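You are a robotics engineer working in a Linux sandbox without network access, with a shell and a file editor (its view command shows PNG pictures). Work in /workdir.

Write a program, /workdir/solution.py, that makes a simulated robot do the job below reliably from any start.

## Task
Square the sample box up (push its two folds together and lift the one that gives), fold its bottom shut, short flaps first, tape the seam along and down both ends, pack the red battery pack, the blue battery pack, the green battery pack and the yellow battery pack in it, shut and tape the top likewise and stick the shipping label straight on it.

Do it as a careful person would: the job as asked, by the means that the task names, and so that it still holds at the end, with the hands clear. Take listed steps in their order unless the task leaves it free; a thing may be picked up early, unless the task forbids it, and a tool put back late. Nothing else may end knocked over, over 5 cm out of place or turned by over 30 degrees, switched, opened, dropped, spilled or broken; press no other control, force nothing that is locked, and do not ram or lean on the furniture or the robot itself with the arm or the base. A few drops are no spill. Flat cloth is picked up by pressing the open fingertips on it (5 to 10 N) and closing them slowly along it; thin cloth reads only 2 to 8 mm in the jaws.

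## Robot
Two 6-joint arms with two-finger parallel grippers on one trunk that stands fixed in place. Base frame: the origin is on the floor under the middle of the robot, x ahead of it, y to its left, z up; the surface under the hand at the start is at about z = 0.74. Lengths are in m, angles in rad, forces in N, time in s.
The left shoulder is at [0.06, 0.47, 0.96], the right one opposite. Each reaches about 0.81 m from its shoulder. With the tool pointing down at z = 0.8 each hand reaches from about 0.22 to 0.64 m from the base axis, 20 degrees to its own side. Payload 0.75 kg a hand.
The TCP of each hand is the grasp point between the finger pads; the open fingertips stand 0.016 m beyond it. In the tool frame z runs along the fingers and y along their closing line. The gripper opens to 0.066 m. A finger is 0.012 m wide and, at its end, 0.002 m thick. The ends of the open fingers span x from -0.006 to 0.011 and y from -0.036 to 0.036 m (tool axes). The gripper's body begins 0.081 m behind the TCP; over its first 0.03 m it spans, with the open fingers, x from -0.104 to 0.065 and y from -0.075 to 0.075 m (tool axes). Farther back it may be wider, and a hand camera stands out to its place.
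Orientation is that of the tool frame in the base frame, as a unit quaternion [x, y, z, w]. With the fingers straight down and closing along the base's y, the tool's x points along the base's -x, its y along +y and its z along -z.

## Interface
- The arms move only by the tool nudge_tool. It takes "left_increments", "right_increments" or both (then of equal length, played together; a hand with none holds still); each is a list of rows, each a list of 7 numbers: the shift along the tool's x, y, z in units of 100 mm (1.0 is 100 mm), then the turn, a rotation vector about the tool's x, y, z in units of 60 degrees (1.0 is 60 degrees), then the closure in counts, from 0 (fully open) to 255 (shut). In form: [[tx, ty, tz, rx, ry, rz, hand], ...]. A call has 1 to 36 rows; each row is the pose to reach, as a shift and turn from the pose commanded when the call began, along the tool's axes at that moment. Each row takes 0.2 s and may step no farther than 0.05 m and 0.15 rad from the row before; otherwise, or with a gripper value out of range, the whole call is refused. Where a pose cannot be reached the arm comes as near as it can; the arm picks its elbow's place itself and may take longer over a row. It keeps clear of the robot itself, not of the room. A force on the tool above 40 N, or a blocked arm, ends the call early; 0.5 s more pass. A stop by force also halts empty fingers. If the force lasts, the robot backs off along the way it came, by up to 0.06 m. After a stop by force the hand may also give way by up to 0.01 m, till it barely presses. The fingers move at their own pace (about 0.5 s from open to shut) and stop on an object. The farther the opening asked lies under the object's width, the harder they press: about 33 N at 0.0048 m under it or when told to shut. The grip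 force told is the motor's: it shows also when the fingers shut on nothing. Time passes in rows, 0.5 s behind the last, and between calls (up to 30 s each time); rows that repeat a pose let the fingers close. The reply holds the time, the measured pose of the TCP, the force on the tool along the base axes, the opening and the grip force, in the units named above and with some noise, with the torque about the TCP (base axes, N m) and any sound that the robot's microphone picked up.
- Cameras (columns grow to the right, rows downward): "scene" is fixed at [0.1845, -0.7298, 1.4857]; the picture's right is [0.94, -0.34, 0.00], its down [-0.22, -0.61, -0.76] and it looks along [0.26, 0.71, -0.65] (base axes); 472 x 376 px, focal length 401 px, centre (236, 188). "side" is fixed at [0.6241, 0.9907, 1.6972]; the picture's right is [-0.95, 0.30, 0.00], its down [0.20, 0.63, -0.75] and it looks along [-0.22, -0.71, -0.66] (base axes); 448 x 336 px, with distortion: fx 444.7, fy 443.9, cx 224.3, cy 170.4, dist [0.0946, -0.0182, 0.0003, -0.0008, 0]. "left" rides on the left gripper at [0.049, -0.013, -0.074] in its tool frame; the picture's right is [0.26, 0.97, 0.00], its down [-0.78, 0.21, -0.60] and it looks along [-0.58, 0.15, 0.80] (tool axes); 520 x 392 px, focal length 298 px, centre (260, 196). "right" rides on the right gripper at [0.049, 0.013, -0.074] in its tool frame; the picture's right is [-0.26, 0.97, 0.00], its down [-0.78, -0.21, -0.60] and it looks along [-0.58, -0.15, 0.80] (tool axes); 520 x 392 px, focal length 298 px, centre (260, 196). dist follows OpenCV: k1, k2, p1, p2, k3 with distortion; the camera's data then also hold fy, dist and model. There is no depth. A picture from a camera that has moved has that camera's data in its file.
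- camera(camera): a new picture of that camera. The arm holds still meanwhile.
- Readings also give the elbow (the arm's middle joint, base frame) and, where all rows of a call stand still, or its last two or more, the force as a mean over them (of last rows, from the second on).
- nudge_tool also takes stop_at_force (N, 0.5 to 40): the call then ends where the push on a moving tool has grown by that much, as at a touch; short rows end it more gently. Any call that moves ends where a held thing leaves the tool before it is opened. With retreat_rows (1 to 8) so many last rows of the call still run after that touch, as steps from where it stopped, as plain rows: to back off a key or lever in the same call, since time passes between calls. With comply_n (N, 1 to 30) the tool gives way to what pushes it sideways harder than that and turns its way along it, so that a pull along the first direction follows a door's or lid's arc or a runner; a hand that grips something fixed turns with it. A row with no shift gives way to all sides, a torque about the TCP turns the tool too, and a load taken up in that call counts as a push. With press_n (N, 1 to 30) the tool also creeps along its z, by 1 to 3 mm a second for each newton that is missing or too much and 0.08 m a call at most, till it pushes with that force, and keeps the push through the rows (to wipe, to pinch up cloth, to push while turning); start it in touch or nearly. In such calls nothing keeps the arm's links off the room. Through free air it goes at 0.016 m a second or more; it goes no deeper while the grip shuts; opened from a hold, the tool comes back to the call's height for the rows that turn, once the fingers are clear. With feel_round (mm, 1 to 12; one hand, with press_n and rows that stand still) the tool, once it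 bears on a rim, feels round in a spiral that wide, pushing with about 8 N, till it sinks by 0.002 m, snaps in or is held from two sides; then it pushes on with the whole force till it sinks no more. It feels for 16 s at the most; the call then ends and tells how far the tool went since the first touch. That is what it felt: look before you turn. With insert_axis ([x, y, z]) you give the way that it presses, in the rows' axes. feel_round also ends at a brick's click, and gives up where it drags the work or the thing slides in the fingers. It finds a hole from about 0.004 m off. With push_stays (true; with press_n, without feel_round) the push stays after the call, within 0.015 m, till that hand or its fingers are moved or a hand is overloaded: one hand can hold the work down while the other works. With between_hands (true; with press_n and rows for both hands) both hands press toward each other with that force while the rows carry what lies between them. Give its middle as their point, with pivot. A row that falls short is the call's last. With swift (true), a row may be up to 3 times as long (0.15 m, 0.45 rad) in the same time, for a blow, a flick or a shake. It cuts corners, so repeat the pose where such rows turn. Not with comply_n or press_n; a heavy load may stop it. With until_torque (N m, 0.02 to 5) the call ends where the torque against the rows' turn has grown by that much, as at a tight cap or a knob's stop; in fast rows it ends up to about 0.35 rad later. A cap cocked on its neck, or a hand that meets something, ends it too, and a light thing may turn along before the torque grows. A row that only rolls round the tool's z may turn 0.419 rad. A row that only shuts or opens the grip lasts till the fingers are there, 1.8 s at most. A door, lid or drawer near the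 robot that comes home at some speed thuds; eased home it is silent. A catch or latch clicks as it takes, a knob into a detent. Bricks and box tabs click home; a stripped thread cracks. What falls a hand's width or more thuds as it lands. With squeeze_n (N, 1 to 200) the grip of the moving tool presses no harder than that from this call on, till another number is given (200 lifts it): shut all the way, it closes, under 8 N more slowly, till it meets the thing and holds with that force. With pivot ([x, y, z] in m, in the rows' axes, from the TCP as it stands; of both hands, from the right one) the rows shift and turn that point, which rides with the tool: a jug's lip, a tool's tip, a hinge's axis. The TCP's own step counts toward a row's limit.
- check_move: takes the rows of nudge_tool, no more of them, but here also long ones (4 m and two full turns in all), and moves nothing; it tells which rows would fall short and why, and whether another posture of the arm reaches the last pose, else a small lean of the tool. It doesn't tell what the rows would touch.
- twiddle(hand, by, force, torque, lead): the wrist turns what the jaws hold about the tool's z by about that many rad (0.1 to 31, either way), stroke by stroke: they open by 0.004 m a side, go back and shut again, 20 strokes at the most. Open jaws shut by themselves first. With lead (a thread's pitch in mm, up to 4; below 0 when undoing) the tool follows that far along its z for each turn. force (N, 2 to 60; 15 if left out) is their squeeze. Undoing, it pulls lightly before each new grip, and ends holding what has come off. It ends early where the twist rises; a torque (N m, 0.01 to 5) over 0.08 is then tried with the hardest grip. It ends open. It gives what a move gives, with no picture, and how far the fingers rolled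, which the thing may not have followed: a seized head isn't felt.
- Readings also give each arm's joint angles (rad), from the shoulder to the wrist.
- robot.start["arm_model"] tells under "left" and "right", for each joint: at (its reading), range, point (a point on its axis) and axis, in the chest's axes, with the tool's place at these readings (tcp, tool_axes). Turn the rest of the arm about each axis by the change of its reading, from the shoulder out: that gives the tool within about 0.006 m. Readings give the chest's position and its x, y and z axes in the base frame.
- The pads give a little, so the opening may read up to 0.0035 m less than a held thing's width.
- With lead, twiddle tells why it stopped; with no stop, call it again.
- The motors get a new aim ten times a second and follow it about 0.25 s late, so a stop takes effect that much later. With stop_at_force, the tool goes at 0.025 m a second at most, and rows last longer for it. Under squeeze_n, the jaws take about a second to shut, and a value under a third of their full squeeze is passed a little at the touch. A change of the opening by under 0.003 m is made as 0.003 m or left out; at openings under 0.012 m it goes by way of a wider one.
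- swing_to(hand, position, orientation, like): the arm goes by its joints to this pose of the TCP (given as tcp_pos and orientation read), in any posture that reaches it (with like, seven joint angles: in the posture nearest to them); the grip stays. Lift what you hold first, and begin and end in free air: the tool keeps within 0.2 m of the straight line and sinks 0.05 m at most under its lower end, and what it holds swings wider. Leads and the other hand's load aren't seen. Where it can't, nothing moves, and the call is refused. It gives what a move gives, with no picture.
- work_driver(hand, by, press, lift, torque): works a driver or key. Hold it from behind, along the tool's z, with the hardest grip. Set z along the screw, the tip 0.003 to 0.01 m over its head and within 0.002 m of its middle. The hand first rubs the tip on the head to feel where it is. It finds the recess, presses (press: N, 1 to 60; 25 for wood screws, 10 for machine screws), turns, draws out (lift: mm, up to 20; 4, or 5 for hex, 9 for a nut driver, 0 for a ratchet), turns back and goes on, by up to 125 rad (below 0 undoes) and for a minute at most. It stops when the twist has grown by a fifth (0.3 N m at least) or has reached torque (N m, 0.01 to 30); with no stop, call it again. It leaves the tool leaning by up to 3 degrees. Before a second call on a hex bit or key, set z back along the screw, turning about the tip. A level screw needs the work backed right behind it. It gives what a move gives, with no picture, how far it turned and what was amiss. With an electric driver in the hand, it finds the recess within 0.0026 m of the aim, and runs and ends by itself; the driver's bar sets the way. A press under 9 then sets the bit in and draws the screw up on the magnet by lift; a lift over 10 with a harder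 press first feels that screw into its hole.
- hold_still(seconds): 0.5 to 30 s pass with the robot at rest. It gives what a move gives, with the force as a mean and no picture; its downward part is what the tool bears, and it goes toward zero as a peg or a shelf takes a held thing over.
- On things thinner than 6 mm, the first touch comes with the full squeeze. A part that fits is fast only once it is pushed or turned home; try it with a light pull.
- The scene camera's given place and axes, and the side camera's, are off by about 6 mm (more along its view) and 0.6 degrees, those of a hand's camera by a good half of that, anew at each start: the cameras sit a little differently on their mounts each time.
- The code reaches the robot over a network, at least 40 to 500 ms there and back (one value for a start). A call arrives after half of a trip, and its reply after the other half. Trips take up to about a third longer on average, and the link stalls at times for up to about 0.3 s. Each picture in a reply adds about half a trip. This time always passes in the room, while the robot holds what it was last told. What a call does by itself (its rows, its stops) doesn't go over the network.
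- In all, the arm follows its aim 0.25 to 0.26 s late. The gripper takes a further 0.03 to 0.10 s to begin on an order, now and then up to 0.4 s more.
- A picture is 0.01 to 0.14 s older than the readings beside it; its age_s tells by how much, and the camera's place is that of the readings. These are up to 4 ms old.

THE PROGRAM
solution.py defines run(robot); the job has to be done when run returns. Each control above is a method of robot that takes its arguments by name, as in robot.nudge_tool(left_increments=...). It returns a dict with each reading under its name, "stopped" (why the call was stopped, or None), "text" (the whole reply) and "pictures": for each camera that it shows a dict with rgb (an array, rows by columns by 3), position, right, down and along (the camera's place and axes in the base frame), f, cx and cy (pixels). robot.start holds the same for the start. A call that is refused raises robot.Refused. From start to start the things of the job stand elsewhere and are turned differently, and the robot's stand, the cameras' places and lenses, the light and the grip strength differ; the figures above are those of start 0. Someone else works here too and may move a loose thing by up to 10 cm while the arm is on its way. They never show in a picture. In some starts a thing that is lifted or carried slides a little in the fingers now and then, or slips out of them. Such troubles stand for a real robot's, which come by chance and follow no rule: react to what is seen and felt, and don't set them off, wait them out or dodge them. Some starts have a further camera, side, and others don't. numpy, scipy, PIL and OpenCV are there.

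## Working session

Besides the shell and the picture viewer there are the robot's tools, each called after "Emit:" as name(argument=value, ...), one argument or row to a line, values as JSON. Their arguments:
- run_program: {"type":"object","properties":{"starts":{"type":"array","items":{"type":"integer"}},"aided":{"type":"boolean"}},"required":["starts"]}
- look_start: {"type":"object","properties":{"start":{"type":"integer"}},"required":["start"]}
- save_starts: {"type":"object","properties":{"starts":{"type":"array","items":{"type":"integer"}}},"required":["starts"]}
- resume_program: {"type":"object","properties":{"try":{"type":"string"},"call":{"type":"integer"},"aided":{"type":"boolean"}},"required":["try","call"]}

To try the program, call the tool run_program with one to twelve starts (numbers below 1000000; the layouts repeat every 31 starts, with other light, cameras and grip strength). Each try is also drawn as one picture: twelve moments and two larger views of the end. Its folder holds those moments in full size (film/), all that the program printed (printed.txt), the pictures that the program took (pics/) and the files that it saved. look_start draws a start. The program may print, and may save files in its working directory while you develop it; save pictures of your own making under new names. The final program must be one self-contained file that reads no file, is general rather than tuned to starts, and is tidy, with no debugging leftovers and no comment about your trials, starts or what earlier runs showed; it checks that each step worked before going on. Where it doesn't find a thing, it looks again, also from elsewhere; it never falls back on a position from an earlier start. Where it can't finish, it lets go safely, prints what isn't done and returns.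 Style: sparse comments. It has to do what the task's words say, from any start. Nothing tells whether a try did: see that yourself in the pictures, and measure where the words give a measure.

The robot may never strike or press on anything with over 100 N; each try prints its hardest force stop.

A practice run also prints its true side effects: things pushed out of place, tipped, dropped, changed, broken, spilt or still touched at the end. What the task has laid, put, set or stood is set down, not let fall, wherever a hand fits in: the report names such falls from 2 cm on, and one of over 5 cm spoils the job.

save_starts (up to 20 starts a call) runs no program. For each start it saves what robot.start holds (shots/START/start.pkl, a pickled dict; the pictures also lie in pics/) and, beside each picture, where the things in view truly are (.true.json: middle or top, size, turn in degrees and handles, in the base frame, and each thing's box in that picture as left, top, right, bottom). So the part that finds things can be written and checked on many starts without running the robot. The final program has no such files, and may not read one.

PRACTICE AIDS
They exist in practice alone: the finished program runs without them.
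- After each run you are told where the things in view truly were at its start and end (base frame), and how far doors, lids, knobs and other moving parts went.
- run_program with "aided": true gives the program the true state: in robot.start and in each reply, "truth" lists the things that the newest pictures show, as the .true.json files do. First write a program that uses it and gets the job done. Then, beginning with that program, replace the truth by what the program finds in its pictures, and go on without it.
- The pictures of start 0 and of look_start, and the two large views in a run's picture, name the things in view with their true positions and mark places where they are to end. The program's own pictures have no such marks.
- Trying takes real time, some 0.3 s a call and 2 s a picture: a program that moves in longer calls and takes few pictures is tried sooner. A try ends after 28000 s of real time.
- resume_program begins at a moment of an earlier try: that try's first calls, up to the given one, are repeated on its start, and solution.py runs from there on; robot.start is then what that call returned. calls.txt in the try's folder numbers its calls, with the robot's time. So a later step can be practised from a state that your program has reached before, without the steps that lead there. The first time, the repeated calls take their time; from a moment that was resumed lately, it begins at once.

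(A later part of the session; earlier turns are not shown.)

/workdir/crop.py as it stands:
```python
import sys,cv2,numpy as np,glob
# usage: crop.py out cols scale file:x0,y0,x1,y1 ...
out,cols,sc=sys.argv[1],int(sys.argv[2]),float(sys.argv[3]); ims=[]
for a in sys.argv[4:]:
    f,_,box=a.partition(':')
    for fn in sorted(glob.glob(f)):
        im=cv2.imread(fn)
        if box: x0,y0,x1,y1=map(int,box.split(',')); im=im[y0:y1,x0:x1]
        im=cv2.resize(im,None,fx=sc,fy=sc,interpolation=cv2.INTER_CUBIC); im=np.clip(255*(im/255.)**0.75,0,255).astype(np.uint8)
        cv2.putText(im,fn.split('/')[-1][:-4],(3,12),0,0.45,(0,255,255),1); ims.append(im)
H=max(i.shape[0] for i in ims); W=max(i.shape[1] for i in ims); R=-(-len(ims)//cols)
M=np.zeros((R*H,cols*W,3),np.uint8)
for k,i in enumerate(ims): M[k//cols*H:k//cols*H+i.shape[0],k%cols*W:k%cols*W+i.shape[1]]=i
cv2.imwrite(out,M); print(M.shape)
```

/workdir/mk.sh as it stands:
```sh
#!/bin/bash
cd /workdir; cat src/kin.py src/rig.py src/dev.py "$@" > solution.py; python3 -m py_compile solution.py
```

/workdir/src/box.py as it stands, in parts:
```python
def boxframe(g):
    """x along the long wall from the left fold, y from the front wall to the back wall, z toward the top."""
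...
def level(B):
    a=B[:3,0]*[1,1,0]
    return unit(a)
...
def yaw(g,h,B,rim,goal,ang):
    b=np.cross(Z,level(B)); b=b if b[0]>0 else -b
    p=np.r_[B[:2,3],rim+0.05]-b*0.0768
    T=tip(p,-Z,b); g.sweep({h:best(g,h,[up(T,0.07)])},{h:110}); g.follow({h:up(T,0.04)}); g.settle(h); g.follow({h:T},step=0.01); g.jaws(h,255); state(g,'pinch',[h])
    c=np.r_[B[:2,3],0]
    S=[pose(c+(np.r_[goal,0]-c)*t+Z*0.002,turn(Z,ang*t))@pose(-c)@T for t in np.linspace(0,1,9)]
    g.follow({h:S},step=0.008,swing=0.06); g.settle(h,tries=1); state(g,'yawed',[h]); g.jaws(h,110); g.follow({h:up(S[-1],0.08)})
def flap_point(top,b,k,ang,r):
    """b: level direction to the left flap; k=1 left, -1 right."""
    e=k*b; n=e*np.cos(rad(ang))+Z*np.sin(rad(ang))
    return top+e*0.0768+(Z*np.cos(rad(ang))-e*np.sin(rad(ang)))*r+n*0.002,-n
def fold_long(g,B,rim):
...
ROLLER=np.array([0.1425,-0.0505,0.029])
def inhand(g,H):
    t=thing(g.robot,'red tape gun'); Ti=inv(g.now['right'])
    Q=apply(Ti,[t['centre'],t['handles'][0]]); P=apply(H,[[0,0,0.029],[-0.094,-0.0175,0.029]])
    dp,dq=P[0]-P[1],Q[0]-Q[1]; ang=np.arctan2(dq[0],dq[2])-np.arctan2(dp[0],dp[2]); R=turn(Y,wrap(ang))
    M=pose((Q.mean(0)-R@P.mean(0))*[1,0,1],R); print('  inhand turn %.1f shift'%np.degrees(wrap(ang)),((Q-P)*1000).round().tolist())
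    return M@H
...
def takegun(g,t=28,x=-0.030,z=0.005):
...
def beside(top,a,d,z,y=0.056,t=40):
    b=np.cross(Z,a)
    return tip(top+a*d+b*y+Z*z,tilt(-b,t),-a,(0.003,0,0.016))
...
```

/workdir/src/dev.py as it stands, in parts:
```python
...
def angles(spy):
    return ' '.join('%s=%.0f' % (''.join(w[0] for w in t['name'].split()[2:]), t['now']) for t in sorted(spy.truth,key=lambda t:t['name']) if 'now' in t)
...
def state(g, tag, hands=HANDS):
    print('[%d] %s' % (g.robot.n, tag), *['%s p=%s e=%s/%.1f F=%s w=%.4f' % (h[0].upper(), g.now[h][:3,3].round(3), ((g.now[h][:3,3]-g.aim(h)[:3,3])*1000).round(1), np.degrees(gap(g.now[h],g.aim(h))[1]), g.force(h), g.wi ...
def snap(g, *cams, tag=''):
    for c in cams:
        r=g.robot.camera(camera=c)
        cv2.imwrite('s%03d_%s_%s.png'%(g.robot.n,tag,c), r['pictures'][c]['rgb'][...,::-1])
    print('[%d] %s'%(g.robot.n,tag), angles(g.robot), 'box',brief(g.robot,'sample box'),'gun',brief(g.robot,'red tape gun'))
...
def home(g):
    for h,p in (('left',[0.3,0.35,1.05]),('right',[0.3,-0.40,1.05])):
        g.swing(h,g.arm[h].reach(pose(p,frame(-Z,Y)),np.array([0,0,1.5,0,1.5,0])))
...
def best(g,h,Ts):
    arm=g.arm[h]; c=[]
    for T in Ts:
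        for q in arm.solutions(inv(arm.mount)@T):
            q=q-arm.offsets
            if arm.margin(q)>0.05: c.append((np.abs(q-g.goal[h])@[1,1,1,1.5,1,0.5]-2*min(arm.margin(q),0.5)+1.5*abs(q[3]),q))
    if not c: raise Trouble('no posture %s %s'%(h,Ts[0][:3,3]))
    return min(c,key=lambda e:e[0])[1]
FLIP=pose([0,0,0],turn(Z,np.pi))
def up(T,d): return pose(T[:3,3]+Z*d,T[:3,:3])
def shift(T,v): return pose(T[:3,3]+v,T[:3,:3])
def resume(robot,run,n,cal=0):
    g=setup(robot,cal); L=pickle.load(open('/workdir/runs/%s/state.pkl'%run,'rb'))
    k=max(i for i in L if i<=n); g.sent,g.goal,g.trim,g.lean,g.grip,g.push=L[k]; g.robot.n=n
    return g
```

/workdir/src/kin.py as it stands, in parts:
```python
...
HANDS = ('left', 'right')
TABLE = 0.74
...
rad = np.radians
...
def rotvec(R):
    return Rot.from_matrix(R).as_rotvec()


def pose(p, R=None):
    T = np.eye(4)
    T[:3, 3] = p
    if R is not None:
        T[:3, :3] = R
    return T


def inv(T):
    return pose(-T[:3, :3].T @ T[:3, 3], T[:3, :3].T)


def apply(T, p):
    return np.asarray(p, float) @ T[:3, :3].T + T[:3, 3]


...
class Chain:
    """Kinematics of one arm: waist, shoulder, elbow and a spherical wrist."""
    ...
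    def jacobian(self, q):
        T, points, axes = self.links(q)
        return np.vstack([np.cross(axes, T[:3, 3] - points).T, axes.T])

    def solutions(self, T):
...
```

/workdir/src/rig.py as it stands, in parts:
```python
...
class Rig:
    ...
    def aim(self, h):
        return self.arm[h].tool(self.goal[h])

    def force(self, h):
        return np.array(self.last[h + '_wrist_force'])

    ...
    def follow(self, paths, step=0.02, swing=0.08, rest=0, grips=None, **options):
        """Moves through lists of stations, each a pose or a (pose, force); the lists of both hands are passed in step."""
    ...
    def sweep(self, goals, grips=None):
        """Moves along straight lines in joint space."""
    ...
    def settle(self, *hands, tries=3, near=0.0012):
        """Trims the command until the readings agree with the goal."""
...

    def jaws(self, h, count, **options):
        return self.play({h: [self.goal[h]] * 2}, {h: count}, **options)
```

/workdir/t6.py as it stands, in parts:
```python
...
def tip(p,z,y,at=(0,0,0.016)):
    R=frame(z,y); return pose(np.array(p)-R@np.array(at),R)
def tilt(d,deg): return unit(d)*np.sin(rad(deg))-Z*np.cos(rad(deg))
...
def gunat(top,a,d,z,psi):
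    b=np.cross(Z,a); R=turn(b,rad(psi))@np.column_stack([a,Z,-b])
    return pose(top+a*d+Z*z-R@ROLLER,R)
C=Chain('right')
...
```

```bash
cd /workdir && cat src/e11.py src/e12.py src/e13.py src/e14.py src/e15.py src/e16.py; cat runs/028_start0/printed.txt | cut -c1-200; cat t6.py
```

```text
def main(robot):
    g=resume(robot,'015_start0',143); home(g); snap(g,'side','scene',tag='a'); B=boxframe(g)
    n=-B[:3,0]; n[2]=0; n=unit(n)
    tumble(g,B,n,0.1136,np.array([0.40,-0.04,TABLE+0.1205]),TABLE+0.16)
    home(g); snap(g,'side','scene',tag='stood'); B=boxframe(g)
    a=B[:3,0]*[1,1,0]; a=unit(a); top=B[:3,3]+Z*0.0418
    def P(k,ang,r=0.055,t=25):
        e=k*a; p=top+e*0.1118+(Z*np.cos(rad(ang))-e*np.sin(rad(ang)))*r+(e*np.cos(rad(ang))+Z*np.sin(rad(ang)))*0.002
        return tip(p,tilt(-e,t),Y if a[1]>0 else -a,(0.003,0,0.016))
    K={'left':-1,'right':1}
    g.sweep({h:shift(P(K[h],0),K[h]*a*0.03+Z*0.06) for h in HANDS},{h:255 for h in HANDS})
    g.follow({h:shift(P(K[h],0),K[h]*a*0.01) for h in HANDS}); g.settle(*HANDS,near=0.002)
    last=0
    for ang in (30,60,90,110,130):
        g.follow({h:[P(K[h],x) for x in np.arange(last+10,ang+1,10)] for h in HANDS},step=0.008); last=ang
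        state(g,'fold %d'%ang); snap(g,'side',tag='f%d'%ang)
    g.follow({h:[up(P(K[h],130),0.13)] for h in HANDS},step=0.01); home(g); snap(g,'side','scene',tag='short'); B=boxframe(g)
def main(robot):
    g=resume(robot,'016_start0',177); snap(g,'side','scene',tag='a'); B=boxframe(g); rim=TABLE+0.166
    fold_short(g,B,rim); home(g); snap(g,'side','scene',tag='short'); B=boxframe(g)
    yaw(g,'right',B,rim,[0.40,-0.06],rad(86)); home(g); snap(g,'side','scene',tag='yawed'); B=boxframe(g)
    t=thing(g.robot,'red tape gun')
    fold_long(g,B,rim)
    G=pose([0.44,-0.45,TABLE],turn(Z,rad(6))); h='right'
    T=G@tip([-0.052,-0.017,0.009],-Z,Y,(0.003,0,0.016))
    g.sweep({h:best(g,h,[up(T,0.15)])},{h:60}); g.follow({h:up(T,0.06)}); g.settle(h); g.follow({h:T},step=0.01); g.settle(h); g.jaws(h,255); state(g,'gun',[h]); snap(g,'right','side',tag='gun')
    pickle.dump((B,inv(g.now[h])@G),open('gun.pkl','wb'))
    g.follow({h:up(T,0.08)},step=0.008); state(g,'lifted',[h]); g.take(g.robot.hold_still(seconds=2));  state(g,'lifted',[h]); print(g.last['right_wrist_torque']); snap(g,'right','side',tag='lifted'); print(thing(g.robot,'red tape gun'))
def main(robot):
    g=resume(robot,'017_start0',187); snap(g,'side','scene',tag='a'); B=boxframe(g); rim=TABLE+0.166
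    fold_short(g,B,rim,134,hold=20,start=60); snap(g,'side',tag='134 held')
    fold_short(g,B,rim,144,start=60); snap(g,'side',tag='144')
    fold_short(g,B,rim,152,start=60); home(g); snap(g,'side','scene',tag='152')
def main(robot):
    g=resume(robot,'018_start0',211); snap(g,'side','scene',tag='a'); B=boxframe(g); rim=TABLE+0.166
    yaw(g,'right',B,rim,[0.40,-0.05],rad(88)); home(g); snap(g,'side','scene',tag='yawed'); B=boxframe(g)
    P,K=fold_long(g,B,rim)
    g.follow({h:[P(K[h],x) for x in (70,80,90,96)] for h in HANDS},step=0.008); state(g,'long'); snap(g,'side',tag='shut')
    g.take(g.robot.hold_still(seconds=25)); print(angles(g.robot))
    g.follow({h:[P(K[h],x)[0] for x in (80,60,45,30,15)] for h in HANDS},step=0.008); snap(g,'side',tag='free')
    for k in range(3):
        g.take(g.robot.hold_still(seconds=10)); snap(g,'side',tag='wait')
def main(robot):
    g=resume(robot,'019_start0',247); rim=TABLE+0.166
    g.follow({'left':shift(g.aim('left'),[0,0.05,0.08]),'right':shift(g.aim('right'),[0,-0.08,0.08])})
    snap(g,'side','scene',tag='a'); B=boxframe(g)
    a=level(B); a=a if a[0]>0 else -a; b=np.cross(Z,a); top=np.r_[B[:2,3],rim]
    S=lambda z: straddle(top,a,0.0,z)
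    g.sweep({'right':tip([0.35,-0.42,1.0],-Z,Y)})
    q=best(g,'left',[S(0.08)]); print(q); g.sweep({'left':q},{'left':0}); g.follow({'left':S(0.06)}); g.settle('left')
    for t in (5,30,90):
        g.follow({'left':[S(0.04),(S(0.0),-10*Z),(S(0),-14*Z)]},step=0.008); state(g,'held',['left']); print(angles(g.robot))
        t0=time.time()
        while t>0: g.take(g.robot.hold_still(seconds=min(t,30))); t-=30
        print(time.time()-t0); snap(g,'side',tag='held')
        g.follow({'left':[S(0.01),S(0.06)]},step=0.008); snap(g,'side',tag='free')
    g.follow({'left':[S(0.04),(S(0.0),-10*Z),(S(0),-14*Z)]},step=0.008)
    G=pose([0.44,-0.45,TABLE],turn(Z,rad(6))); h='right'
    T=G@tip([-0.052,-0.017,0.009],-Z,Y,(0.003,0,0.016))
    g.sweep({h:best(g,h,[up(T,0.15)])},{h:60}); g.follow({h:up(T,0.06)}); g.settle(h); snap(g,'right',tag='pre'); g.follow({h:T},step=0.01); g.settle(h); g.jaws(h,255); state(g,'gun',[h]); snap(g,'right','side',tag='gun')
    pickle.dump((B,inv(g.now[h])@G),open('gun.pkl','wb'))
    g.follow({h:up(T,0.08)},step=0.008); state(g,'lifted',[h]); g.take(g.robot.hold_still(seconds=2));  state(g,'lifted',[h]); print(g.last['right_wrist_torque']); snap(g,'right','side',tag='lifted'); print(thing(g.robot,'red tape gun'))
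def main(robot):
    g=resume(robot,'020_start0',280); h='right'; snap(g,'right',tag='a'); arm=g.arm[h]
    for t,x,flip in ((0,-0.041,0),(25,-0.030,0),(45,-0.028,0)):
        G=gunpose(g); L=tip([x,-0.017,0.008],tilt(X,t),Y,(0.003,0,0.016)); T=G@L; H=inv(L)
        back=pose([0,0,-0.06])
        g.sweep({h:best(g,h,[T@back])},{h:60}); g.settle(h); g.follow({h:T},step=0.01); g.settle(h); g.jaws(h,255); state(g,'gun %d'%t,[h])
        arm.centre=apply(H,[0.02,0,0.025]); arm.load=4.0
        g.follow({h:up(T,0.10)},step=0.008); g.take(g.robot.hold_still(seconds=2)); state(g,'lifted',[h]); snap(g,'right',tag='lifted'); gunerr(g,g.now[h]@H)
        U=pose([0.46,-0.36,1.0],turn(X,np.pi/2))@L
        try:
            g.follow({h:[up(T,0.2),U]}); g.take(g.robot.hold_still(seconds=2)); state(g,'upright',[h]); snap(g,'side',tag='upright'); gunerr(g,g.now[h]@H)
            g.follow({h:[up(T,0.2),up(T,0.10)]}); snap(g,'right',tag='back'); gunerr(g,g.now[h]@H)
        except Trouble as e: print(e)
        g.follow({h:T},step=0.008); arm.load=0; g.jaws(h,60); g.follow({h:T@back}); snap(g,'right',tag='put')
   [302] heard: rip
  302 press [118.9  -1.5 -37.3] [ 9.4  1.2 -4.3] [-0.12, -0.87, -0.04] 0.0221
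   [303] heard: rip
  303 up [115.6   0.1  -2.4] [ 1.5 -3.5 -5.5] [-0.06, -0.79, -0.04] 0.0221
  304 over [115.1  -7.2   4.6] [ 8.9  3.6 -1.3] [0.08, -0.21, 0.01] 0.0221
   [305] heard: rip, rip
  305 top [53.1 -3.9 13.4] [5.1 3.  1.4] [-0.03, 0.11, 0.01] 0.0218
[310] beside L p=[0.405 0.02  0.923] e=[-0.2 -0.2  2.9]/0.6 F=[ 1.4 -0.5 16.4] w=0.0660
[311] beside bbf=90 btf=2 bw=93 fbf=89 lbf=90 lw=87 rbf=90 rw=87 box ([0.398, -0.122, 0.861], 0.0, 90) gun ([0.493, -0.054, 1.067], 5.0, 91)
   [312] heard: rip, rip, rip, rip, rip
  312 top [-35.   -1.7  12.8] [2.4 1.9 0. ] [-0.01, -0.14, 0.03] 0.0218
   [313] heard: rip, rip, rip, rip
  313 top [-109.7   -1.2   11.6] [0.  0.4 4.9] [-0.17, -0.54, -0.03] 0.0218
  314 over [-101.7   -4.9   10.6] [-0.6  1.5  1.4] [-0.07, -0.34, 0.05] 0.0218
   [315] heard: rip, rip
  315 down [-96.1   1.9 -23. ] [-1.5  2.8  7.9] [-0.03, -1.36, 0.21] 0.0247
[317] down bbf=90 btf=2 bw=93 fbf=89 lbf=90 lw=87 rbf=90 rw=87 box ([0.398, -0.121, 0.861], 0.0, 90) gun ([0.203, -0.041, 1.003], -4.0, 86)
  inhand turn -0.5 shift [[3.0, 10.0, -2.0], [-2.0, -10.0, 2.0]]
  318 tilt 40 [-102.8    6.3  -22.9] [ 0.7 -0.5  2.5] [-0.11, -1.4, 0.02] 0.025
  319 tilt 48 [-106.6    9.6  -19.6] [-1.3 -1.1  5.4] [-0.15, -1.18, -0.04] 0.025
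  320 tilt 56 [-106.4   13.3  -15. ] [-1.1 -1.6  7.6] [-0.16, -1.17, -0.13] 0.0252
Traceback (most recent call last):
  File "solution.py", line 309, in run
    try: main(robot)
         ~~~~^^^^^^^
  File "solution.py", line 486, in main
    g.follow({h:P(-W-(psi-32)*0.0003,-0.058,psi,2)},step=0.004); rep('tilt %d'%psi)
    ~~~~~~~~^^^^^^^^^^^^^^^^^^^^^^^^^^^^^^^^^^^^^^^^^^^^^^^^^^^
  File "solution.py", line 238, in follow
    return self.play({h: self.track(h, P + P[-1:] * rest) for h, P in poses.items()}, grips,
                         ~~~~~~~~~~^^^^^^^^^^^^^^^^^^^^^^
  File "solution.py", line 219, in track
    raise Trouble('the %s hand cannot reach %s %s' % (h, T[:3, 3].round(3), q))
<run_path>.Trouble: the right hand cannot reach [ 0.216 -0.034  1.025] [ 1.2185 -0.1133  2.2094 -0.8054 -0.0814  3.3278]
exec(open('an.py').read())
def tip(p,z,y,at=(0,0,0.016)):
    R=frame(z,y); return pose(np.array(p)-R@np.array(at),R)
def tilt(d,deg): return unit(d)*np.sin(rad(deg))-Z*np.cos(rad(deg))
ROLLER=np.array([0.1425,-0.0505,0.029])
def gunat(top,a,d,z,psi):
    b=np.cross(Z,a); R=turn(b,rad(psi))@np.column_stack([a,Z,-b])
    return pose(top+a*d+Z*z-R@ROLLER,R)
C=Chain('right')
def test(c,hd,rim,tau,prof,verbose=False):
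    a=np.array([np.cos(rad(hd)),np.sin(rad(hd)),0]); top=np.r_[c,rim]; L=tip([-0.03,-0.017,0.007],tilt(X,tau),Y,(0.003,0,0.016))
    S=[(0.14,-0.04,85),(0.126,-0.04,85),(0.126,0.012,85),(0.055,0.012,85)]+prof
    P=[gunat(top,a,*(np.array(p)*(1-t)+np.array(q)*t))@L for p,q in zip(S,S[1:]) for t in np.linspace(0,1,12)]
    out=[]
    for q in C.solutions(P[0]):
        Q=[]
        for T in P:
            q=C.ik(T,q)
            if q is None: break
            Q.append(q)
        else:
            Q=np.array(Q); out.append((round(min(C.margin(q) for q in Q),2),round(np.abs(Q[:,4]).min(),2),Q[0].round(1),Q[-1].round(1),round(min(C.links(q)[1][3][2] for q in Q),3)))
    return out
if __name__=='__main__':
  prof=[(-0.02,0.012,40),(-0.126,0.012,28),(-0.126,-0.058,28),(-0.135,-0.058,50)]
  for c in ((0.36,-0.10),(0.40,-0.05),(0.40,-0.10),(0.44,-0.12)):
    for hd in (-15,0,10):
        for rim in (0.908,0.837):
            print(c,hd,rim,*test(c,hd,rim,28,prof)[:1])
```

```bash
cd /workdir && cat > t8.py <<'E'
exec(open('t6.py').read().split("if __name__")[0])
CL=Chain('left')
def reachL(T): return np.linalg.norm(T[:3,3]-T[:3,2]*0.2-CL.base)
def ev(c,hd,rim,tau=27,far=82,pn=40,cut=56,dg=40):
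    a=np.array([np.cos(rad(hd)),np.sin(rad(hd)),0]); b=np.cross(Z,a); top=np.r_[c,rim]; L=tip([-0.03,-0.017,0.007],tilt(X,tau),Y,(0.003,0,0.016))
    fr=max(np.linalg.norm(T[:3,3]-T[:3,2]*0.2-C.base) for T in (gunat(top,a,0.126,0.012,far)@L,gunat(top,a,0.14,-0.04,far)@L))
    Q=[C.solutions(gunat(top,a,d,z,p)@L)[0] for d,z,p in ((-0.126,0.012,pn),(-0.13,-0.01,pn),(-0.126,-0.055,pn),(-0.135,-0.055,cut))]
    e=a*np.cos(rad(dg))-b*np.sin(rad(dg))
    S=tip(top-0.02*a,tilt(e,40),np.cross(Z,e))
    return fr,max(q[3]%(2*np.pi) for q in Q),min(q[4] for q in Q),max(q[2] for q in Q),max(abs(q[5]) for q in Q),max(reachL(S),reachL(pose(S[:3,3]+Z*0.07,S[:3,:3])))
for hd in (8,14,20,28):
    for c in ((0.38,-0.08),(0.40,-0.08),(0.38,-0.11),(0.41,-0.11),(0.38,-0.14),(0.41,-0.14)):
        r=[ev(c,hd,rim) for rim in (0.908,0.837)]
        if r[0][0]<0.6: print(hd,c,*['far %.3f q4 %.2f q5 %.2f q3 %.2f q6 %.2f L %.3f|'%x for x in r])
E
python3 t8.py
```

```text
8 (0.38, -0.08) far 0.570 q4 3.30 q5 0.17 q3 2.66 q6 1.07 L 0.545| far 0.545 q4 3.22 q5 0.52 q3 2.73 q6 0.97 L 0.525|
8 (0.4, -0.08) far 0.586 q4 2.98 q5 0.19 q3 2.64 q6 0.81 L 0.552| far 0.563 q4 3.04 q5 0.52 q3 2.71 q6 0.89 L 0.532|
8 (0.38, -0.11) far 0.558 q4 3.18 q5 0.13 q3 2.75 q6 0.96 L 0.571| far 0.533 q4 3.16 q5 0.50 q3 2.83 q6 0.94 L 0.552|
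8 (0.41, -0.11) far 0.583 q4 2.75 q5 0.23 q3 2.72 q6 0.64 L 0.581| far 0.560 q4 2.90 q5 0.53 q3 2.80 q6 0.84 L 0.563|
8 (0.38, -0.14) far 0.548 q4 2.96 q5 0.09 q3 2.83 q6 0.79 L 0.598| far 0.522 q4 3.06 q5 0.45 q3 2.93 q6 0.90 L 0.580|
8 (0.41, -0.14) far 0.573 q4 2.55 q5 0.29 q3 2.80 q6 0.48 L 0.608| far 0.549 q4 2.80 q5 0.53 q3 2.89 q6 0.82 L 0.590|
14 (0.38, -0.08) far 0.589 q4 2.63 q5 0.28 q3 2.72 q6 0.55 L 0.555| far 0.566 q4 2.83 q5 0.55 q3 2.80 q6 0.82 L 0.536|
14 (0.38, -0.11) far 0.577 q4 2.44 q5 0.34 q3 2.80 q6 0.48 L 0.582| far 0.553 q4 2.73 q5 0.55 q3 2.89 q6 0.79 L 0.564|
14 (0.38, -0.14) far 0.566 q4 2.18 q5 0.44 q3 2.87 q6 0.55 L 0.609| far 0.542 q4 2.59 q5 0.58 q3 2.98 q6 0.76 L 0.592|
14 (0.41, -0.14) far 0.592 q4 2.01 q5 0.63 q3 2.82 q6 0.49 L 0.619| far 0.569 q4 2.37 q5 0.73 q3 2.91 q6 0.70 L 0.602|
20 (0.38, -0.11) far 0.595 q4 1.95 q5 0.69 q3 2.82 q6 0.49 L 0.595| far 0.573 q4 2.31 q5 0.77 q3 2.91 q6 0.68 L 0.577|
20 (0.38, -0.14) far 0.583 q4 1.74 q5 0.86 q3 2.87 q6 0.50 L 0.622| far 0.561 q4 2.11 q5 0.89 q3 2.98 q6 0.65 L 0.605|
```

```bash
cd /workdir && python3 - <<'E'
s=open('src/rig.py').read()
s=s.replace('''    def jaws(self, h, count''','''    def steer(self, h, free):
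        """Trims away the error of the working point, except along the way in which it presses."""
        arm, A = self.arm[h], self.aim(h)
        e = apply(A, arm.point) - apply(self.now[h], arm.point)
        w = rotvec(A[:3, :3] @ self.now[h][:3, :3].T)
        e = e - free * (e @ free) - np.cross(w, A[:3, :3] @ arm.point)
        J = arm.jacobian(self.goal[h] + arm.offsets) * np.repeat([1, 0.15], 3)[:, None]
        step = np.linalg.solve(J.T @ J + 1e-4 * np.eye(6), J.T @ np.r_[e, w * 0.15])
        self.trim[h] = np.clip(self.trim[h] + 0.7 * step, -0.08, 0.08)

    def jaws(self, h, count''')
open('src/rig.py','w').write(s)
E
cat > src/tape.py <<'E'
def straddle(top,a,d,z,t=40,dg=40):
    b=np.cross(Z,a); e=a*np.cos(rad(dg))-b*np.sin(rad(dg))
    return tip(top+a*d+Z*z,tilt(e,t),np.cross(Z,e),(-0.003,0,0.016))
def tapepass(g,H,top,a,F=6,end=0.055):
    h='right'; b=np.cross(Z,a); W=0.1136; r=0.012
    P=lambda d,z,psi,fa=0,fz=0: (gunat(top,a,d,z,psi)@inv(H),a*fa+Z*fz)
    def rep(tag):
        p=apply(g.now[h]@H,ROLLER)-top; p=np.array([p@a,p@b,p[2]]); print(' ',g.robot.n,tag,(p*1000).round(1),g.force(h),g.last['right_wrist_torque'],g.width[h]); return p
    g.follow({h:P(W+r+0.008,-0.042,82)}); g.settle(h)
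    g.follow({h:[P(W+r,-0.042,82),P(W+r,-0.042,82,-F)]},step=0.004,rest=2); rep('press'); g.steer(h,a)
    g.follow({h:P(W+r,-0.024,82,-F,1)},step=0.003); rep('up'); g.steer(h,a)
    g.follow({h:P(W+r,-0.008,82,-F,1)},step=0.003); rep('up'); g.steer(h,a)
    g.follow({h:[P(W+r,-0.006,82),P(W+r,r+0.002,82)]},step=0.004); g.settle(h,tries=2,near=0.002); rep('free')
    g.follow({h:P(W-0.005,r+0.003,82)},step=0.004); g.settle(h,tries=2,near=0.002); rep('free')
    g.follow({h:[P(W-0.005,r,82),P(W-0.005,r,82,0,-F)]},step=0.004,rest=1); rep('over'); g.steer(h,Z)
    for d in (0.085,0.055):
        g.follow({h:P(d,r,82,-1,-F)},step=0.005); rep('top'); g.steer(h,Z)
    S=g.aim('left'); g.follow({'left':[up(S,0.005),shift(S,Z*0.04-a*0.02)]},step=0.01)
    g.sweep({'left':best(g,'left',[beside(top,a,-0.01,0.04,0.09),beside(top,a,-0.01,0.04,0.09)@FLIP])})
    R=g.aim('left')[:3,:3]; Lp=lambda z: tip(top+b*0.056+Z*z,R[:,2],R[:,1],(0.003,0,0.016))
    g.follow({'left':Lp(0.02)}); g.settle('left',tries=1,near=0.002); g.follow({'left':[Lp(0.002),(Lp(0.002),-12*Z)]},step=0.006); state(g,'beside',['left']); snap(g,'side',tag='beside')
    for d,psi in ((0.01,70),(-0.035,57),(-0.075,46),(-0.108,40)):
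        g.follow({h:P(d,r,psi,-1,-F)},step=0.006); rep('top'); g.steer(h,Z)
    g.follow({h:[P(-0.110,r,40),P(-W-r-0.003,r,40),P(-W-r-0.003,-0.008,40)]},step=0.004); g.settle(h,near=0.002); rep('free')
    g.follow({h:[P(-W-r,-0.008,40),P(-W-r,-0.008,40,F)]},step=0.004,rest=1); rep('press'); g.steer(h,a)
    for z in (-0.03,-end):
        g.follow({h:P(-W-r,z,40,F,-1)},step=0.004); rep('down'); g.steer(h,a)
    snap(g,'side','scene',tag='down')
    return P,rep
E
cat > src/e23.py <<'E'
def main(robot):
    g=resume(robot,'018_start0',211); snap(g,'side','scene',tag='a'); B=boxframe(g); rim=TABLE+0.166
    a=level(B); a=a if a[1]<0 else -a
    yaw(g,'right',B,rim,[0.38,-0.105],rad(14)-np.arctan2(a[1],a[0])); home(g); snap(g,'side','scene',tag='yawed'); B=boxframe(g)
    P,K=fold_long(g,B,rim)
    g.follow({h:[P(K[h],x) for x in (70,80,90,94)] for h in HANDS},step=0.008)
    g.follow({h:[P(K[h],x)[0] for x in (80,60,45,30)] for h in HANDS},step=0.01)
    g.follow({'left':shift(g.aim('left'),[0,0.05,0.08]),'right':shift(g.aim('right'),[0,-0.08,0.08])})
    g.sweep({'right':tip([0.35,-0.42,1.0],-Z,Y)})
    snap(g,'side','scene',tag='a'); B=boxframe(g)
    a=level(B); a=a if a[0]>0 else -a; b=np.cross(Z,a); top=np.r_[B[:2,3],rim+0.0018]
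    S=lambda z: straddle(top,a,-0.025,z)
    q=best(g,'left',[S(0.07)]); print(q); g.sweep({'left':q},{'left':0}); g.follow({'left':S(0.055)}); g.settle('left')
    g.follow({'left':[S(0.04),(S(0.0),-10*Z),(S(0),-14*Z)]},step=0.008); state(g,'held',['left']); snap(g,'side','right',tag='held')
    h='right'; H,T=takegun(g,27); g.follow({h:up(T,0.2)})
    P=lambda d,z,psi: gunat(top,a,d,z,psi)@inv(H)
    g.follow({h:[shift(P(0.14,0.04,45),-b*0.2),P(0.15,0.02,76),P(0.138,-0.04,82)]}); snap(g,'side',tag='before'); H=inhand(g,H)
    pickle.dump((H,top,a),open('tape.pkl','wb')); g.arm[h].point=apply(H,ROLLER)
    P,rep=tapepass(g,H,top,a); inhand(g,H)
E
./mk.sh src/box.py src/tape.py src/e23.py
```

```text
(no output)
```

Emit:
resume_program(
  try="018_start0",
  call=211,
  aided=true,
)

```text
start 0: the program ran to its end; ended at 489 s after 40 calls; force stops 0; side effects: order back bottom is still touched; picture: runs/029_start0/film.png
truly, at the start (base frame, m): sample box middle [0.406, -0.097, 0.742], turned -71.0 degrees; battery pack middle [0.334, 0.134, 0.75], turned 167.0 degrees; sample box inside top [0.368, -0.11, 0.818], turned -71.0 degrees; battery pack middle [0.301, 0.311, 0.75], turned -67.0 degrees; battery pack middle [0.473, 0.112, 0.75], turned 18.0 degrees; battery pack middle [0.46, 0.237, 0.75], turned 10.0 degrees; shipping label middle [0.607, 0.198, 0.815], turned -85.0 degrees; sample box left bottom flap middle [0.319, -0.09, 0.748], turned to 0.0 degrees (shut 90.0, open 0.0); sample box front bottom flap middle [0.327, -0.124, 0.742], turned to 0.0 degrees (shut 90.0, open 0.0); sample box left wall middle [0.395, -0.064, 0.748], turned to 2.0 degrees (shut 90.0, open 0.0); sample box left top flap middle [0.47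, -0.038, 0.748], turned to 0.0 degrees (shut 90.0, open 0.0); clipboard middle [0.5, 0.375, 0.746], turned -88.0 degrees; sample box back bottom flap middle [0.375, -0.266, 0.751], turned to 0.0 degrees (shut 90.0, open 0.0); sample box front top flap middle [0.485, -0.07, 0.742], turned to 0.0 degrees (shut 90.0, open 0.0); sample box back wall middle [0.454, -0.239, 0.751], turned to 178.0 degrees (shut 90.0, open 0.0); label feeder middle [0.633, 0.2, 0.777], turned -85.0 degrees
truly, at the end (base frame, m): sample box middle [0.402, -0.186, 0.861], turned 13.0 degrees; battery pack middle [0.299, 0.316, 0.77], turned 113.0 degrees; sample box inside top [0.384, -0.112, 0.901], turned 13.0 degrees; battery pack middle [0.301, 0.311, 0.75], turned -67.0 degrees; battery pack middle [0.457, 0.247, 0.77], turned 1.0 degrees; battery pack middle [0.459, 0.238, 0.75], turned 9.0 degrees; shipping label middle [0.607, 0.198, 0.815], turned -85.0 degrees; sample box left bottom flap middle [0.316, -0.129, 0.903], turned to 90.1 degrees (shut 90.0, open 0.0); sample box back bottom flap middle [0.382, -0.073, 0.907], turned to 90.3 degrees (shut 90.0, open 0.0); sample box front bottom flap middle [0.396, -0.163, 0.937], turned to 39.3 degrees (shut 90.0, open 0.0); sample box left wall middle [0.279, -0.136, 0.861], turned to 87.4 degrees (shut 90.0, open 0.0); sample box back wall middle [0.373, -0.035, 0.861], turned to 92.6 degrees (shut 90.0, open 0.0); sample box right bottom flap middle [0.459, -0.093, 0.903], turned to 90.1 degrees (shut 90.0, open 0.0); sample box right wall middle [0.497, -0.086, 0.861], turned to 87.4 degrees (shut 90.0, open 0.0); sample box left top flap middle [0.279, -0.136, 0.781], turned to 0.0 degrees (shut 90.0, open 0.0); sample box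 back top flap middle [0.374, -0.037, 0.778], turned to 2.6 degrees (shut 90.0, open 0.0)
truly, parts that move: sample box left bottom flap turns from 90 (shut) to 0 (open) degrees: 0 at the start, 0 to 147.8 on the way, 90.1 at the end; sample box front bottom flap turns from 90 (shut) to 0 (open) degrees: 0 at the start, -0.6 to 88.4 on the way, 39.3 at the end; sample box left wall turns from 90 (shut) to 0 (open) degrees: 2 at the start, 2 to 135 on the way, 87.4 at the end; sample box left top flap turns from 90 (shut) to 0 (open) degrees: 0 at the start, 0 to 0 on the way, 0 at the end; sample box back bottom flap turns from 90 (shut) to 0 (open) degrees: 0 at the start, 0 to 90.3 on the way, 90.3 at the end; sample box front top flap turns from 90 (shut) to 0 (open) degrees: 0 at the start, -0.6 to 3.6 on the way, 0.4 at the end; sample box back wall turns from 90 (shut) to 0 (open) degrees: 178 at the start, 45 to 178 on the way, 92.6 at the end; sample box back top flap turns from 90 (shut) to 0 (open) degrees: 0 at the start, -0.2 to 3.3 on the way, 2.6 at the end
.45, 0.769], 6.0, 0)
box [ 0.4027 -0.0399  0.8612] x [ 0.03 -1.    0.  ] bottom [0. 0. 1.] res 0.0007 n=7
[220] pinch R p=[ 0.325 -0.042  0.974] e=[-0.5  0.5  2.1]/0.4 F=[1.2 3.1 2. ] w=0.0024
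[222] yawed R p=[ 0.4   -0.183  0.975] e=[ 1.6 -3.4  0.9]/0.6 F=[-3.4 -3.1  4.9] w=0.0024
[228] yawed fbf=-0 ftf=0 lbf=87 ltf=0 lw=87 rbf=89 box ([0.399, -0.183, 0.861], 13.0, 90) gun ([0.44, -0.45, 0.769], 6.0, 0)
box [ 0.384  -0.1077  0.8611] x [ 0.98  0.21 -0.  ] bottom [0. 0. 1.] res 0.0016 n=7
[234] long L p=[ 0.375 -0.037  0.982] e=[ 4.1 -0.3  8.3]/0.9 F=[-3.5  8.7  0.2] w=0.0000 R p=[ 0.406 -0.184  0.976] e=[ 3.5 -5.6  2.9]/0.5 F=[-2.2 -6.7  0.4] w=0.0000
bbf=13 btf=0 bw=92 fbf=11 ftf=0 lbf=87 lw=88 rbf=89 rw=88
[235] long L p=[ 0.379 -0.049  0.978] e=[4.8 0.6 9.5]/1.2 F=[-3.6  9.2  1. ] w=0.0000 R p=[ 0.405 -0.171  0.973] e=[ 4.9 -5.8  4.2]/1.2 F=[-0.6 -9.1  2.4] w=0.0000
bbf=26 btf=0 bw=92 fbf=24 ftf=0 lbf=88 lw=88 rbf=89 rw=88
[236] long L p=[ 0.381 -0.06   0.971] e=[ 4.5  0.9 10.8]/1.3 F=[-2.   6.8  4.2] w=0.0000 R p=[ 0.402 -0.157  0.964] e=[ 4.5 -3.7  4.2]/0.8 F=[-1.5 -7.   3.6] w=0.0000
bbf=39 btf=1 bw=92 fbf=40 ftf=0 lbf=88 lw=88 rbf=89 rw=88
[237] long L p=[ 0.383 -0.07   0.959] e=[ 4.7 -0.2 10.4]/1.2 F=[-0.8  5.6  4.7] w=0.0000 R p=[ 0.4   -0.146  0.955] e=[ 5.1 -2.1  6.1]/0.8 F=[-0.3 -3.8  4.9] w=0.0000
bbf=54 btf=2 bw=92 fbf=53 ftf=-1 lbf=88 lw=88 rbf=89 rw=88
[243] a bbf=44 btf=1 bw=93 fbf=45 lbf=89 lw=87 rbf=89 rw=87 box ([0.401, -0.183, 0.861], 13.0, 90) gun ([0.44, -0.45, 0.769], 6.0, 0)
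box [ 0.3878 -0.1075  0.8612] x [0.98 0.2  0.  ] bottom [-0. -0.  1.] res 0.0024 n=9
[ 1.2591  0.7625  0.8002 -0.5756  1.0962  0.8961]
[249] held L p=[ 0.35  -0.108  0.927] e=[-2.  -1.4  9.2]/0.9 F=[-0.8 -0.3 17. ] w=0.0660
[251] held bbf=90 btf=3 bw=93 fbf=39 lbf=90 ltf=0 lw=87 rbf=90 rw=87 box ([0.402, -0.186, 0.861], 13.0, 90) gun None
Traceback (most recent call last):
  File "solution.py", line 319, in run
    try: main(robot)
         ~~~~^^^^^^^
  File "solution.py", line 535, in main
    h='right'; H,T=takegun(g,27); g.follow({h:up(T,0.2)})
                   ~~~~~~~^^^^^^
  File "solution.py", line 463, in takegun
    G=gunpose(g); L=tip([x,-0.017,z],tilt(X,t),Y,(0.003,0,0.016)); T=G@L; H=inv(L)
  File "solution.py", line 435, in gunpose
    t=thing(g.robot,'red tape gun'); return pose(np.r_[t['centre'][:2],TABLE],turn(Z,rad(t['yaw'])))
                                                       ~^^^^^^^^^^
TypeError: 'NoneType' object is not subscriptable
```

```bash
cd /workdir && cat >> src/tape.py <<'E'
def shut_long(g,top,a,start=0):
    b=np.cross(Z,a); e=a*np.cos(rad(40))-b*np.sin(rad(40)); y=np.cross(Z,e)
    def L(ang,F=None):
        p,n=flap_point(top-0.004*a,b,1,ang,0.0515); return tip(p,tilt(e,40),y,(-0.003,0.033,0.016)),n*(3.5*np.clip(ang/40,0,1) if F is None else F)
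    def R(ang,F=None):
        p,n=flap_point(top+0.006*a,b,-1,ang,0.055); return tip(p,tilt(b,30),b,(0.003,0,0.016)),n*(3.5*np.clip(ang/40,0,1) if F is None else F)
    g.sweep({'left':best(g,'left',[shift(L(start)[0],b*0.025+Z*0.05)]),'right':best(g,'right',[shift(R(start)[0],-b*0.03+Z*0.05)])},{'left':0,'right':255})
    g.follow({'left':shift(L(start)[0],b*0.012),'right':shift(R(start)[0],-b*0.012)}); g.settle(*HANDS,near=0.002)
    for S in (((start,start),(12,15),(22,30),(26,45)),((26,60),(26,75),(26,90))):
        g.follow({'left':[L(x) for x,_ in S],'right':[R(x) for _,x in S]},step=0.008); state(g,'long'); print(angles(g.robot))
    g.follow({'right':R(90,9)}); print(angles(g.robot))
    g.follow({'left':[L(x) for x in (40,55,70,80)]},step=0.008); g.arm['left'].point=np.array([-0.003,0,0.016]); g.steer('left',Z); print(angles(g.robot))
    g.follow({'left':[L(90),L(90,12)]},step=0.008); g.steer('left',Z); g.follow({'left':L(90,14)}); state(g,'held'); snap(g,'side',tag='held')
    g.follow({'right':[R(90)[0],shift(R(90)[0],Z*0.06-b*0.06),shift(R(90)[0],Z*0.08-b*0.2)]})
E
cat > src/e24.py <<'E'
def main(robot):
    g=resume(robot,'029_start0',228); snap(g,'side','scene',tag='a'); B=boxframe(g); rim=TABLE+0.166
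    a=level(B); a=a if a[0]>0 else -a; top=np.r_[B[:2,3],rim]
    shut_long(g,top,a)
    g.sweep({'right':tip([0.35,-0.42,1.0],-Z,Y)})
    snap(g,'side','scene',tag='a'); B=boxframe(g)
    a=level(B); a=a if a[0]>0 else -a; b=np.cross(Z,a); top=np.r_[B[:2,3],rim+0.0018]
    h='right'; H,T=takegun(g,27); g.follow({h:up(T,0.2)})
    P=lambda d,z,psi: gunat(top,a,d,z,psi)@inv(H)
    g.follow({h:[shift(P(0.14,0.04,45),-b*0.2),P(0.15,0.02,76),P(0.138,-0.04,82)]}); snap(g,'side',tag='before'); H=inhand(g,H)
    pickle.dump((H,top,a),open('tape.pkl','wb')); g.arm[h].point=apply(H,ROLLER)
    P,rep=tapepass(g,H,top,a); inhand(g,H)
E
./mk.sh src/box.py src/tape.py src/e24.py
```

```text
(no output)
```

Emit:
resume_program(
  try="029_start0",
  call=228,
  aided=true,
)

```text
start 0: the program ran to its end; ended at 483 s after 18 calls; force stops 0; side effects: order back bottom is still touched; picture: runs/030_start0/film.png
truly, at the start (base frame, m): sample box middle [0.406, -0.097, 0.742], turned -71.0 degrees; battery pack middle [0.334, 0.134, 0.75], turned 167.0 degrees; sample box inside top [0.368, -0.11, 0.818], turned -71.0 degrees; battery pack middle [0.301, 0.311, 0.75], turned -67.0 degrees; battery pack middle [0.473, 0.112, 0.75], turned 18.0 degrees; battery pack middle [0.46, 0.237, 0.75], turned 10.0 degrees; shipping label middle [0.607, 0.198, 0.815], turned -85.0 degrees; sample box left bottom flap middle [0.319, -0.09, 0.748], turned to 0.0 degrees (shut 90.0, open 0.0); sample box front bottom flap middle [0.327, -0.124, 0.742], turned to 0.0 degrees (shut 90.0, open 0.0); sample box left wall middle [0.395, -0.064, 0.748], turned to 2.0 degrees (shut 90.0, open 0.0); sample box left top flap middle [0.47, -0.038, 0.748], turned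 to 0.0 degrees (shut 90.0, open 0.0); clipboard middle [0.5, 0.375, 0.746], turned -88.0 degrees; sample box back bottom flap middle [0.375, -0.266, 0.751], turned to 0.0 degrees (shut 90.0, open 0.0); sample box front top flap middle [0.485, -0.07, 0.742], turned to 0.0 degrees (shut 90.0, open 0.0); sample box back wall middle [0.454, -0.239, 0.751], turned to 178.0 degrees (shut 90.0, open 0.0); label feeder middle [0.633, 0.2, 0.777], turned -85.0 degrees
truly, at the end (base frame, m): sample box middle [0.403, -0.208, 0.861], turned 11.0 degrees; battery pack middle [0.299, 0.316, 0.77], turned 113.0 degrees; battery pack middle [0.301, 0.311, 0.75], turned -67.0 degrees; battery pack middle [0.457, 0.247, 0.77], turned 1.0 degrees; battery pack middle [0.459, 0.238, 0.75], turned 9.0 degrees; shipping label middle [0.607, 0.198, 0.815], turned -85.0 degrees; sample box back bottom flap middle [0.384, -0.082, 0.935], turned to 42.7 degrees (shut 90.0, open 0.0); sample box left bottom flap middle [0.319, -0.147, 0.905], turned to 87.5 degrees (shut 90.0, open 0.0); sample box front bottom flap middle [0.399, -0.188, 0.939], turned to 32.8 degrees (shut 90.0, open 0.0); sample box back wall middle [0.379, -0.056, 0.861], turned to 91.7 degrees (shut 90.0, open 0.0); sample box left wall middle [0.281, -0.153, 0.861], turned to 88.3 degrees (shut 90.0, open 0.0); sample box right bottom flap middle [0.464, -0.118, 0.904], turned to 88.7 degrees (shut 90.0, open 0.0); sample box right wall middle [0.501, -0.111, 0.861], turned to 88.3 degrees (shut 90.0, open 0.0); sample box back top flap middle [0.379, -0.056, 0.778], turned to -0.9 degrees (shut 90.0, open 0.0); sample box left top flap middle [0.281, -0.152, 0.781], turned to 0.0 degrees (shut 90.0, open 0.0);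 sample box front top flap middle [0.403, -0.204, 0.778], turned to 5.9 degrees (shut 90.0, open 0.0)
truly, parts that move: sample box left bottom flap turns from 90 (shut) to 0 (open) degrees: 0 at the start, 0 to 89.6 on the way, 87.5 at the end; sample box front bottom flap turns from 90 (shut) to 0 (open) degrees: 0 at the start, -0.6 to 87.9 on the way, 32.8 at the end; sample box left wall turns from 90 (shut) to 0 (open) degrees: 2 at the start, 2 to 89.4 on the way, 88.3 at the end; sample box left top flap turns from 90 (shut) to 0 (open) degrees: 0 at the start, 0 to 0 on the way, 0 at the end; sample box back bottom flap turns from 90 (shut) to 0 (open) degrees: 0 at the start, 0 to 42.7 on the way, 42.7 at the end; sample box front top flap turns from 90 (shut) to 0 (open) degrees: 0 at the start, 0 to 14.8 on the way, 5.9 at the end; sample box back wall turns from 90 (shut) to 0 (open) degrees: 178 at the start, 90.6 to 178 on the way, 91.7 at the end; sample box right wall turns from 90 (shut) to 0 (open) degrees: 89.4 at the start, 87.4 to 89.4 on the way, 88.3 at the end
[230] a bbf=1 fbf=-0 ftf=0 lbf=87 ltf=0 lw=87 rbf=89 box ([0.399, -0.183, 0.861], 13.0, 90) gun ([0.44, -0.45, 0.769], 6.0, 0)
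box [ 0.3845 -0.1078  0.8612] x [ 0.98  0.21 -0.  ] bottom [0. 0. 1.] res 0.0024 n=8
[236] long L p=[ 0.344 -0.076  0.967] e=[1.6 0.8 3.1]/0.2 F=[-2.8 10.4  2.5] w=0.0660 R p=[ 0.412 -0.158  0.967] e=[ 8.4 -5.4  7.3]/1.6 F=[-1.9 -7.9  2.3] w=0.0000
bbf=20 btf=-0 bw=92 fbf=38 ftf=1 lbf=88 ltf=0 lw=88 rbf=89 rw=88
[237] long L p=[ 0.344 -0.077  0.967] e=[ 1.5 -0.4  3.7]/0.1 F=[-1.4  8.3  2. ] w=0.0660 R p=[ 0.407 -0.138  0.93 ] e=[ 7.9 -3.1  8.1]/1.4 F=[ 2.1 -1.6  6.1] w=0.0000
bbf=18 btf=-1 bw=92 fbf=82 ftf=3 lbf=89 lw=88 rbf=89 rtf=-0 rw=88
bbf=16 btf=-1 bw=92 fbf=88 ftf=4 lbf=90 lw=88 rbf=90 rtf=-0 rw=88
bbf=36 btf=-7 bw=92 fbf=87 ftf=15 lbf=90 lw=88 rbf=89 rtf=-0 rw=88
[241] held L p=[ 0.35  -0.106  0.953] e=[ 1.7  0.9 34.6]/0.7 F=[ 0.4  2.6 25.6] w=0.0660 R p=[ 0.398 -0.133  0.921] e=[-1.9  2.5 -0.9]/0.2 F=[2.  2.6 3.8] w=0.0000
[242] held bbf=40 btf=-3 bw=93 fbf=86 ftf=10 lbf=90 lw=87 rbf=89 rtf=-0 rw=87 box ([0.407, -0.207, 0.861], 13.0, 90) gun None
[246] a bbf=43 btf=-1 bw=92 fbf=33 ftf=6 lbf=88 ltf=0 lw=88 rbf=89 rw=88 box ([0.403, -0.208, 0.861], 11.0, 90) gun None
box [ 0.391  -0.1321  0.8613] x [ 0.98  0.17 -0.  ] bottom [ 0. -0.  1.] res 0.0017 n=11
Traceback (most recent call last):
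  File "solution.py", line 319, in run
    try: main(robot)
         ~~~~^^^^^^^
  File "solution.py", line 542, in main
    h='right'; H,T=takegun(g,27); g.follow({h:up(T,0.2)})
                   ~~~~~~~^^^^^^
  File "solution.py", line 463, in takegun
    G=gunpose(g); L=tip([x,-0.017,z],tilt(X,t),Y,(0.003,0,0.016)); T=G@L; H=inv(L)
  File "solution.py", line 435, in gunpose
    t=thing(g.robot,'red tape gun'); return pose(np.r_[t['centre'][:2],TABLE],turn(Z,rad(t['yaw'])))
                                                       ~^^^^^^^^^^
TypeError: 'NoneType' object is not subscriptable
```

```bash
cd /workdir && python3 crop.py v/a.png 1 3 "runs/030_start0/s242_held_side.png:170,40,400,240"
```

```text
(600, 690, 3)
```

View /workdir/v/a.png

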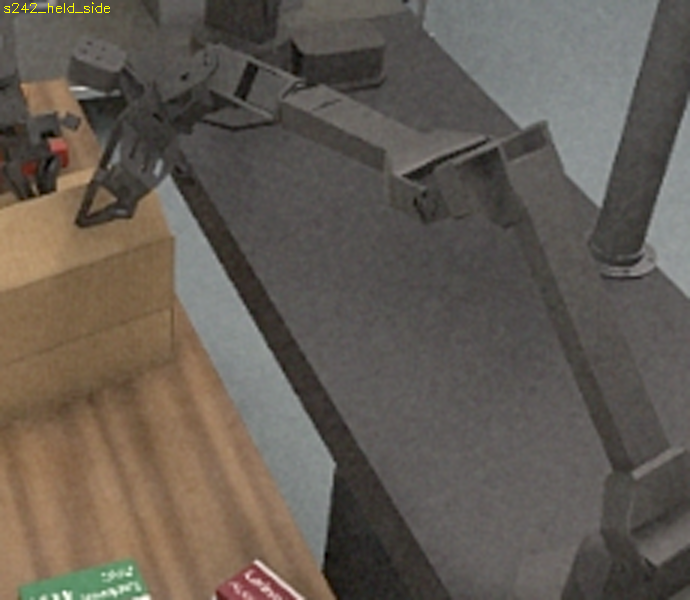

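```bash
cd /workdir && python3 - <<'E'
s=open('src/tape.py').read()
s=s[:s.index('def shut_long')]
s+='''def shut_long(g,top,a,start=0):
    b=np.cross(Z,a); K={'left':1,'right':-1}
    def P(h,ang,F=None):
        p,n=flap_point(top+0.01*a,b,K[h],ang,0.055); return tip(p,tilt(-K[h]*b,30),b,(0.003,0,0.016)),n*(5*np.clip(ang/50+0.2,0,1) if F is None else F)
    g.sweep({h:best(g,h,[shift(P(h,start)[0],K[h]*b*0.03+Z*0.05)]) for h in HANDS},{h:255 for h in HANDS})
    g.follow({h:shift(P(h,start)[0],K[h]*b*0.01) for h in HANDS}); g.settle(*HANDS,near=0.002)
    g.follow({h:[P(h,x) for x in np.linspace(start,80,9)]+[P(h,90),P(h,90,12)] for h in HANDS},step=0.008,rest=1); state(g,'long'); print(angles(g.robot))
    g.follow({'left':[P('left',x)[0] for x in (85,65,45)]+[shift(P('left',45)[0],Z*0.03+b*0.02)]},step=0.012); snap(g,'side',tag='one')
    S=lambda z,y=0: straddle(top+b*y,a,-0.03,z)
    g.sweep({'left':best(g,'left',[S(0.065,0.01)])},{'left':0}); g.settle('left',near=0.002); g.arm['left'].point=np.array([-0.003,0,0.016])
    g.follow({'left':[S(0.045,0.01),(S(0.015,0.004),-6*Z)]},step=0.008); g.steer('left',Z)
    g.follow({'left':[(S(0.002),-10*Z),(S(0.002),-15*Z)]},step=0.006); state(g,'held'); snap(g,'side',tag='held')
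    g.follow({'right':[P('right',90)[0],shift(P('right',90)[0],Z*0.06-b*0.06),shift(P('right',90)[0],Z*0.08-b*0.2)]})
'''
open('src/tape.py','w').write(s)
s=open('src/e24.py').read()
s=s.replace("g.sweep({'right':tip([0.35,-0.42,1.0],-Z,Y)})","g.sweep({'right':tip([0.33,-0.46,0.95],tilt(X,27),Y)},{'right':0})").replace("    h='right'; H,T","    snap(g,'right',tag='gun'); h='right'; H,T")
open('src/e24.py','w').write(s)
E
./mk.sh src/box.py src/tape.py src/e24.py
```

```text
(no output)
```

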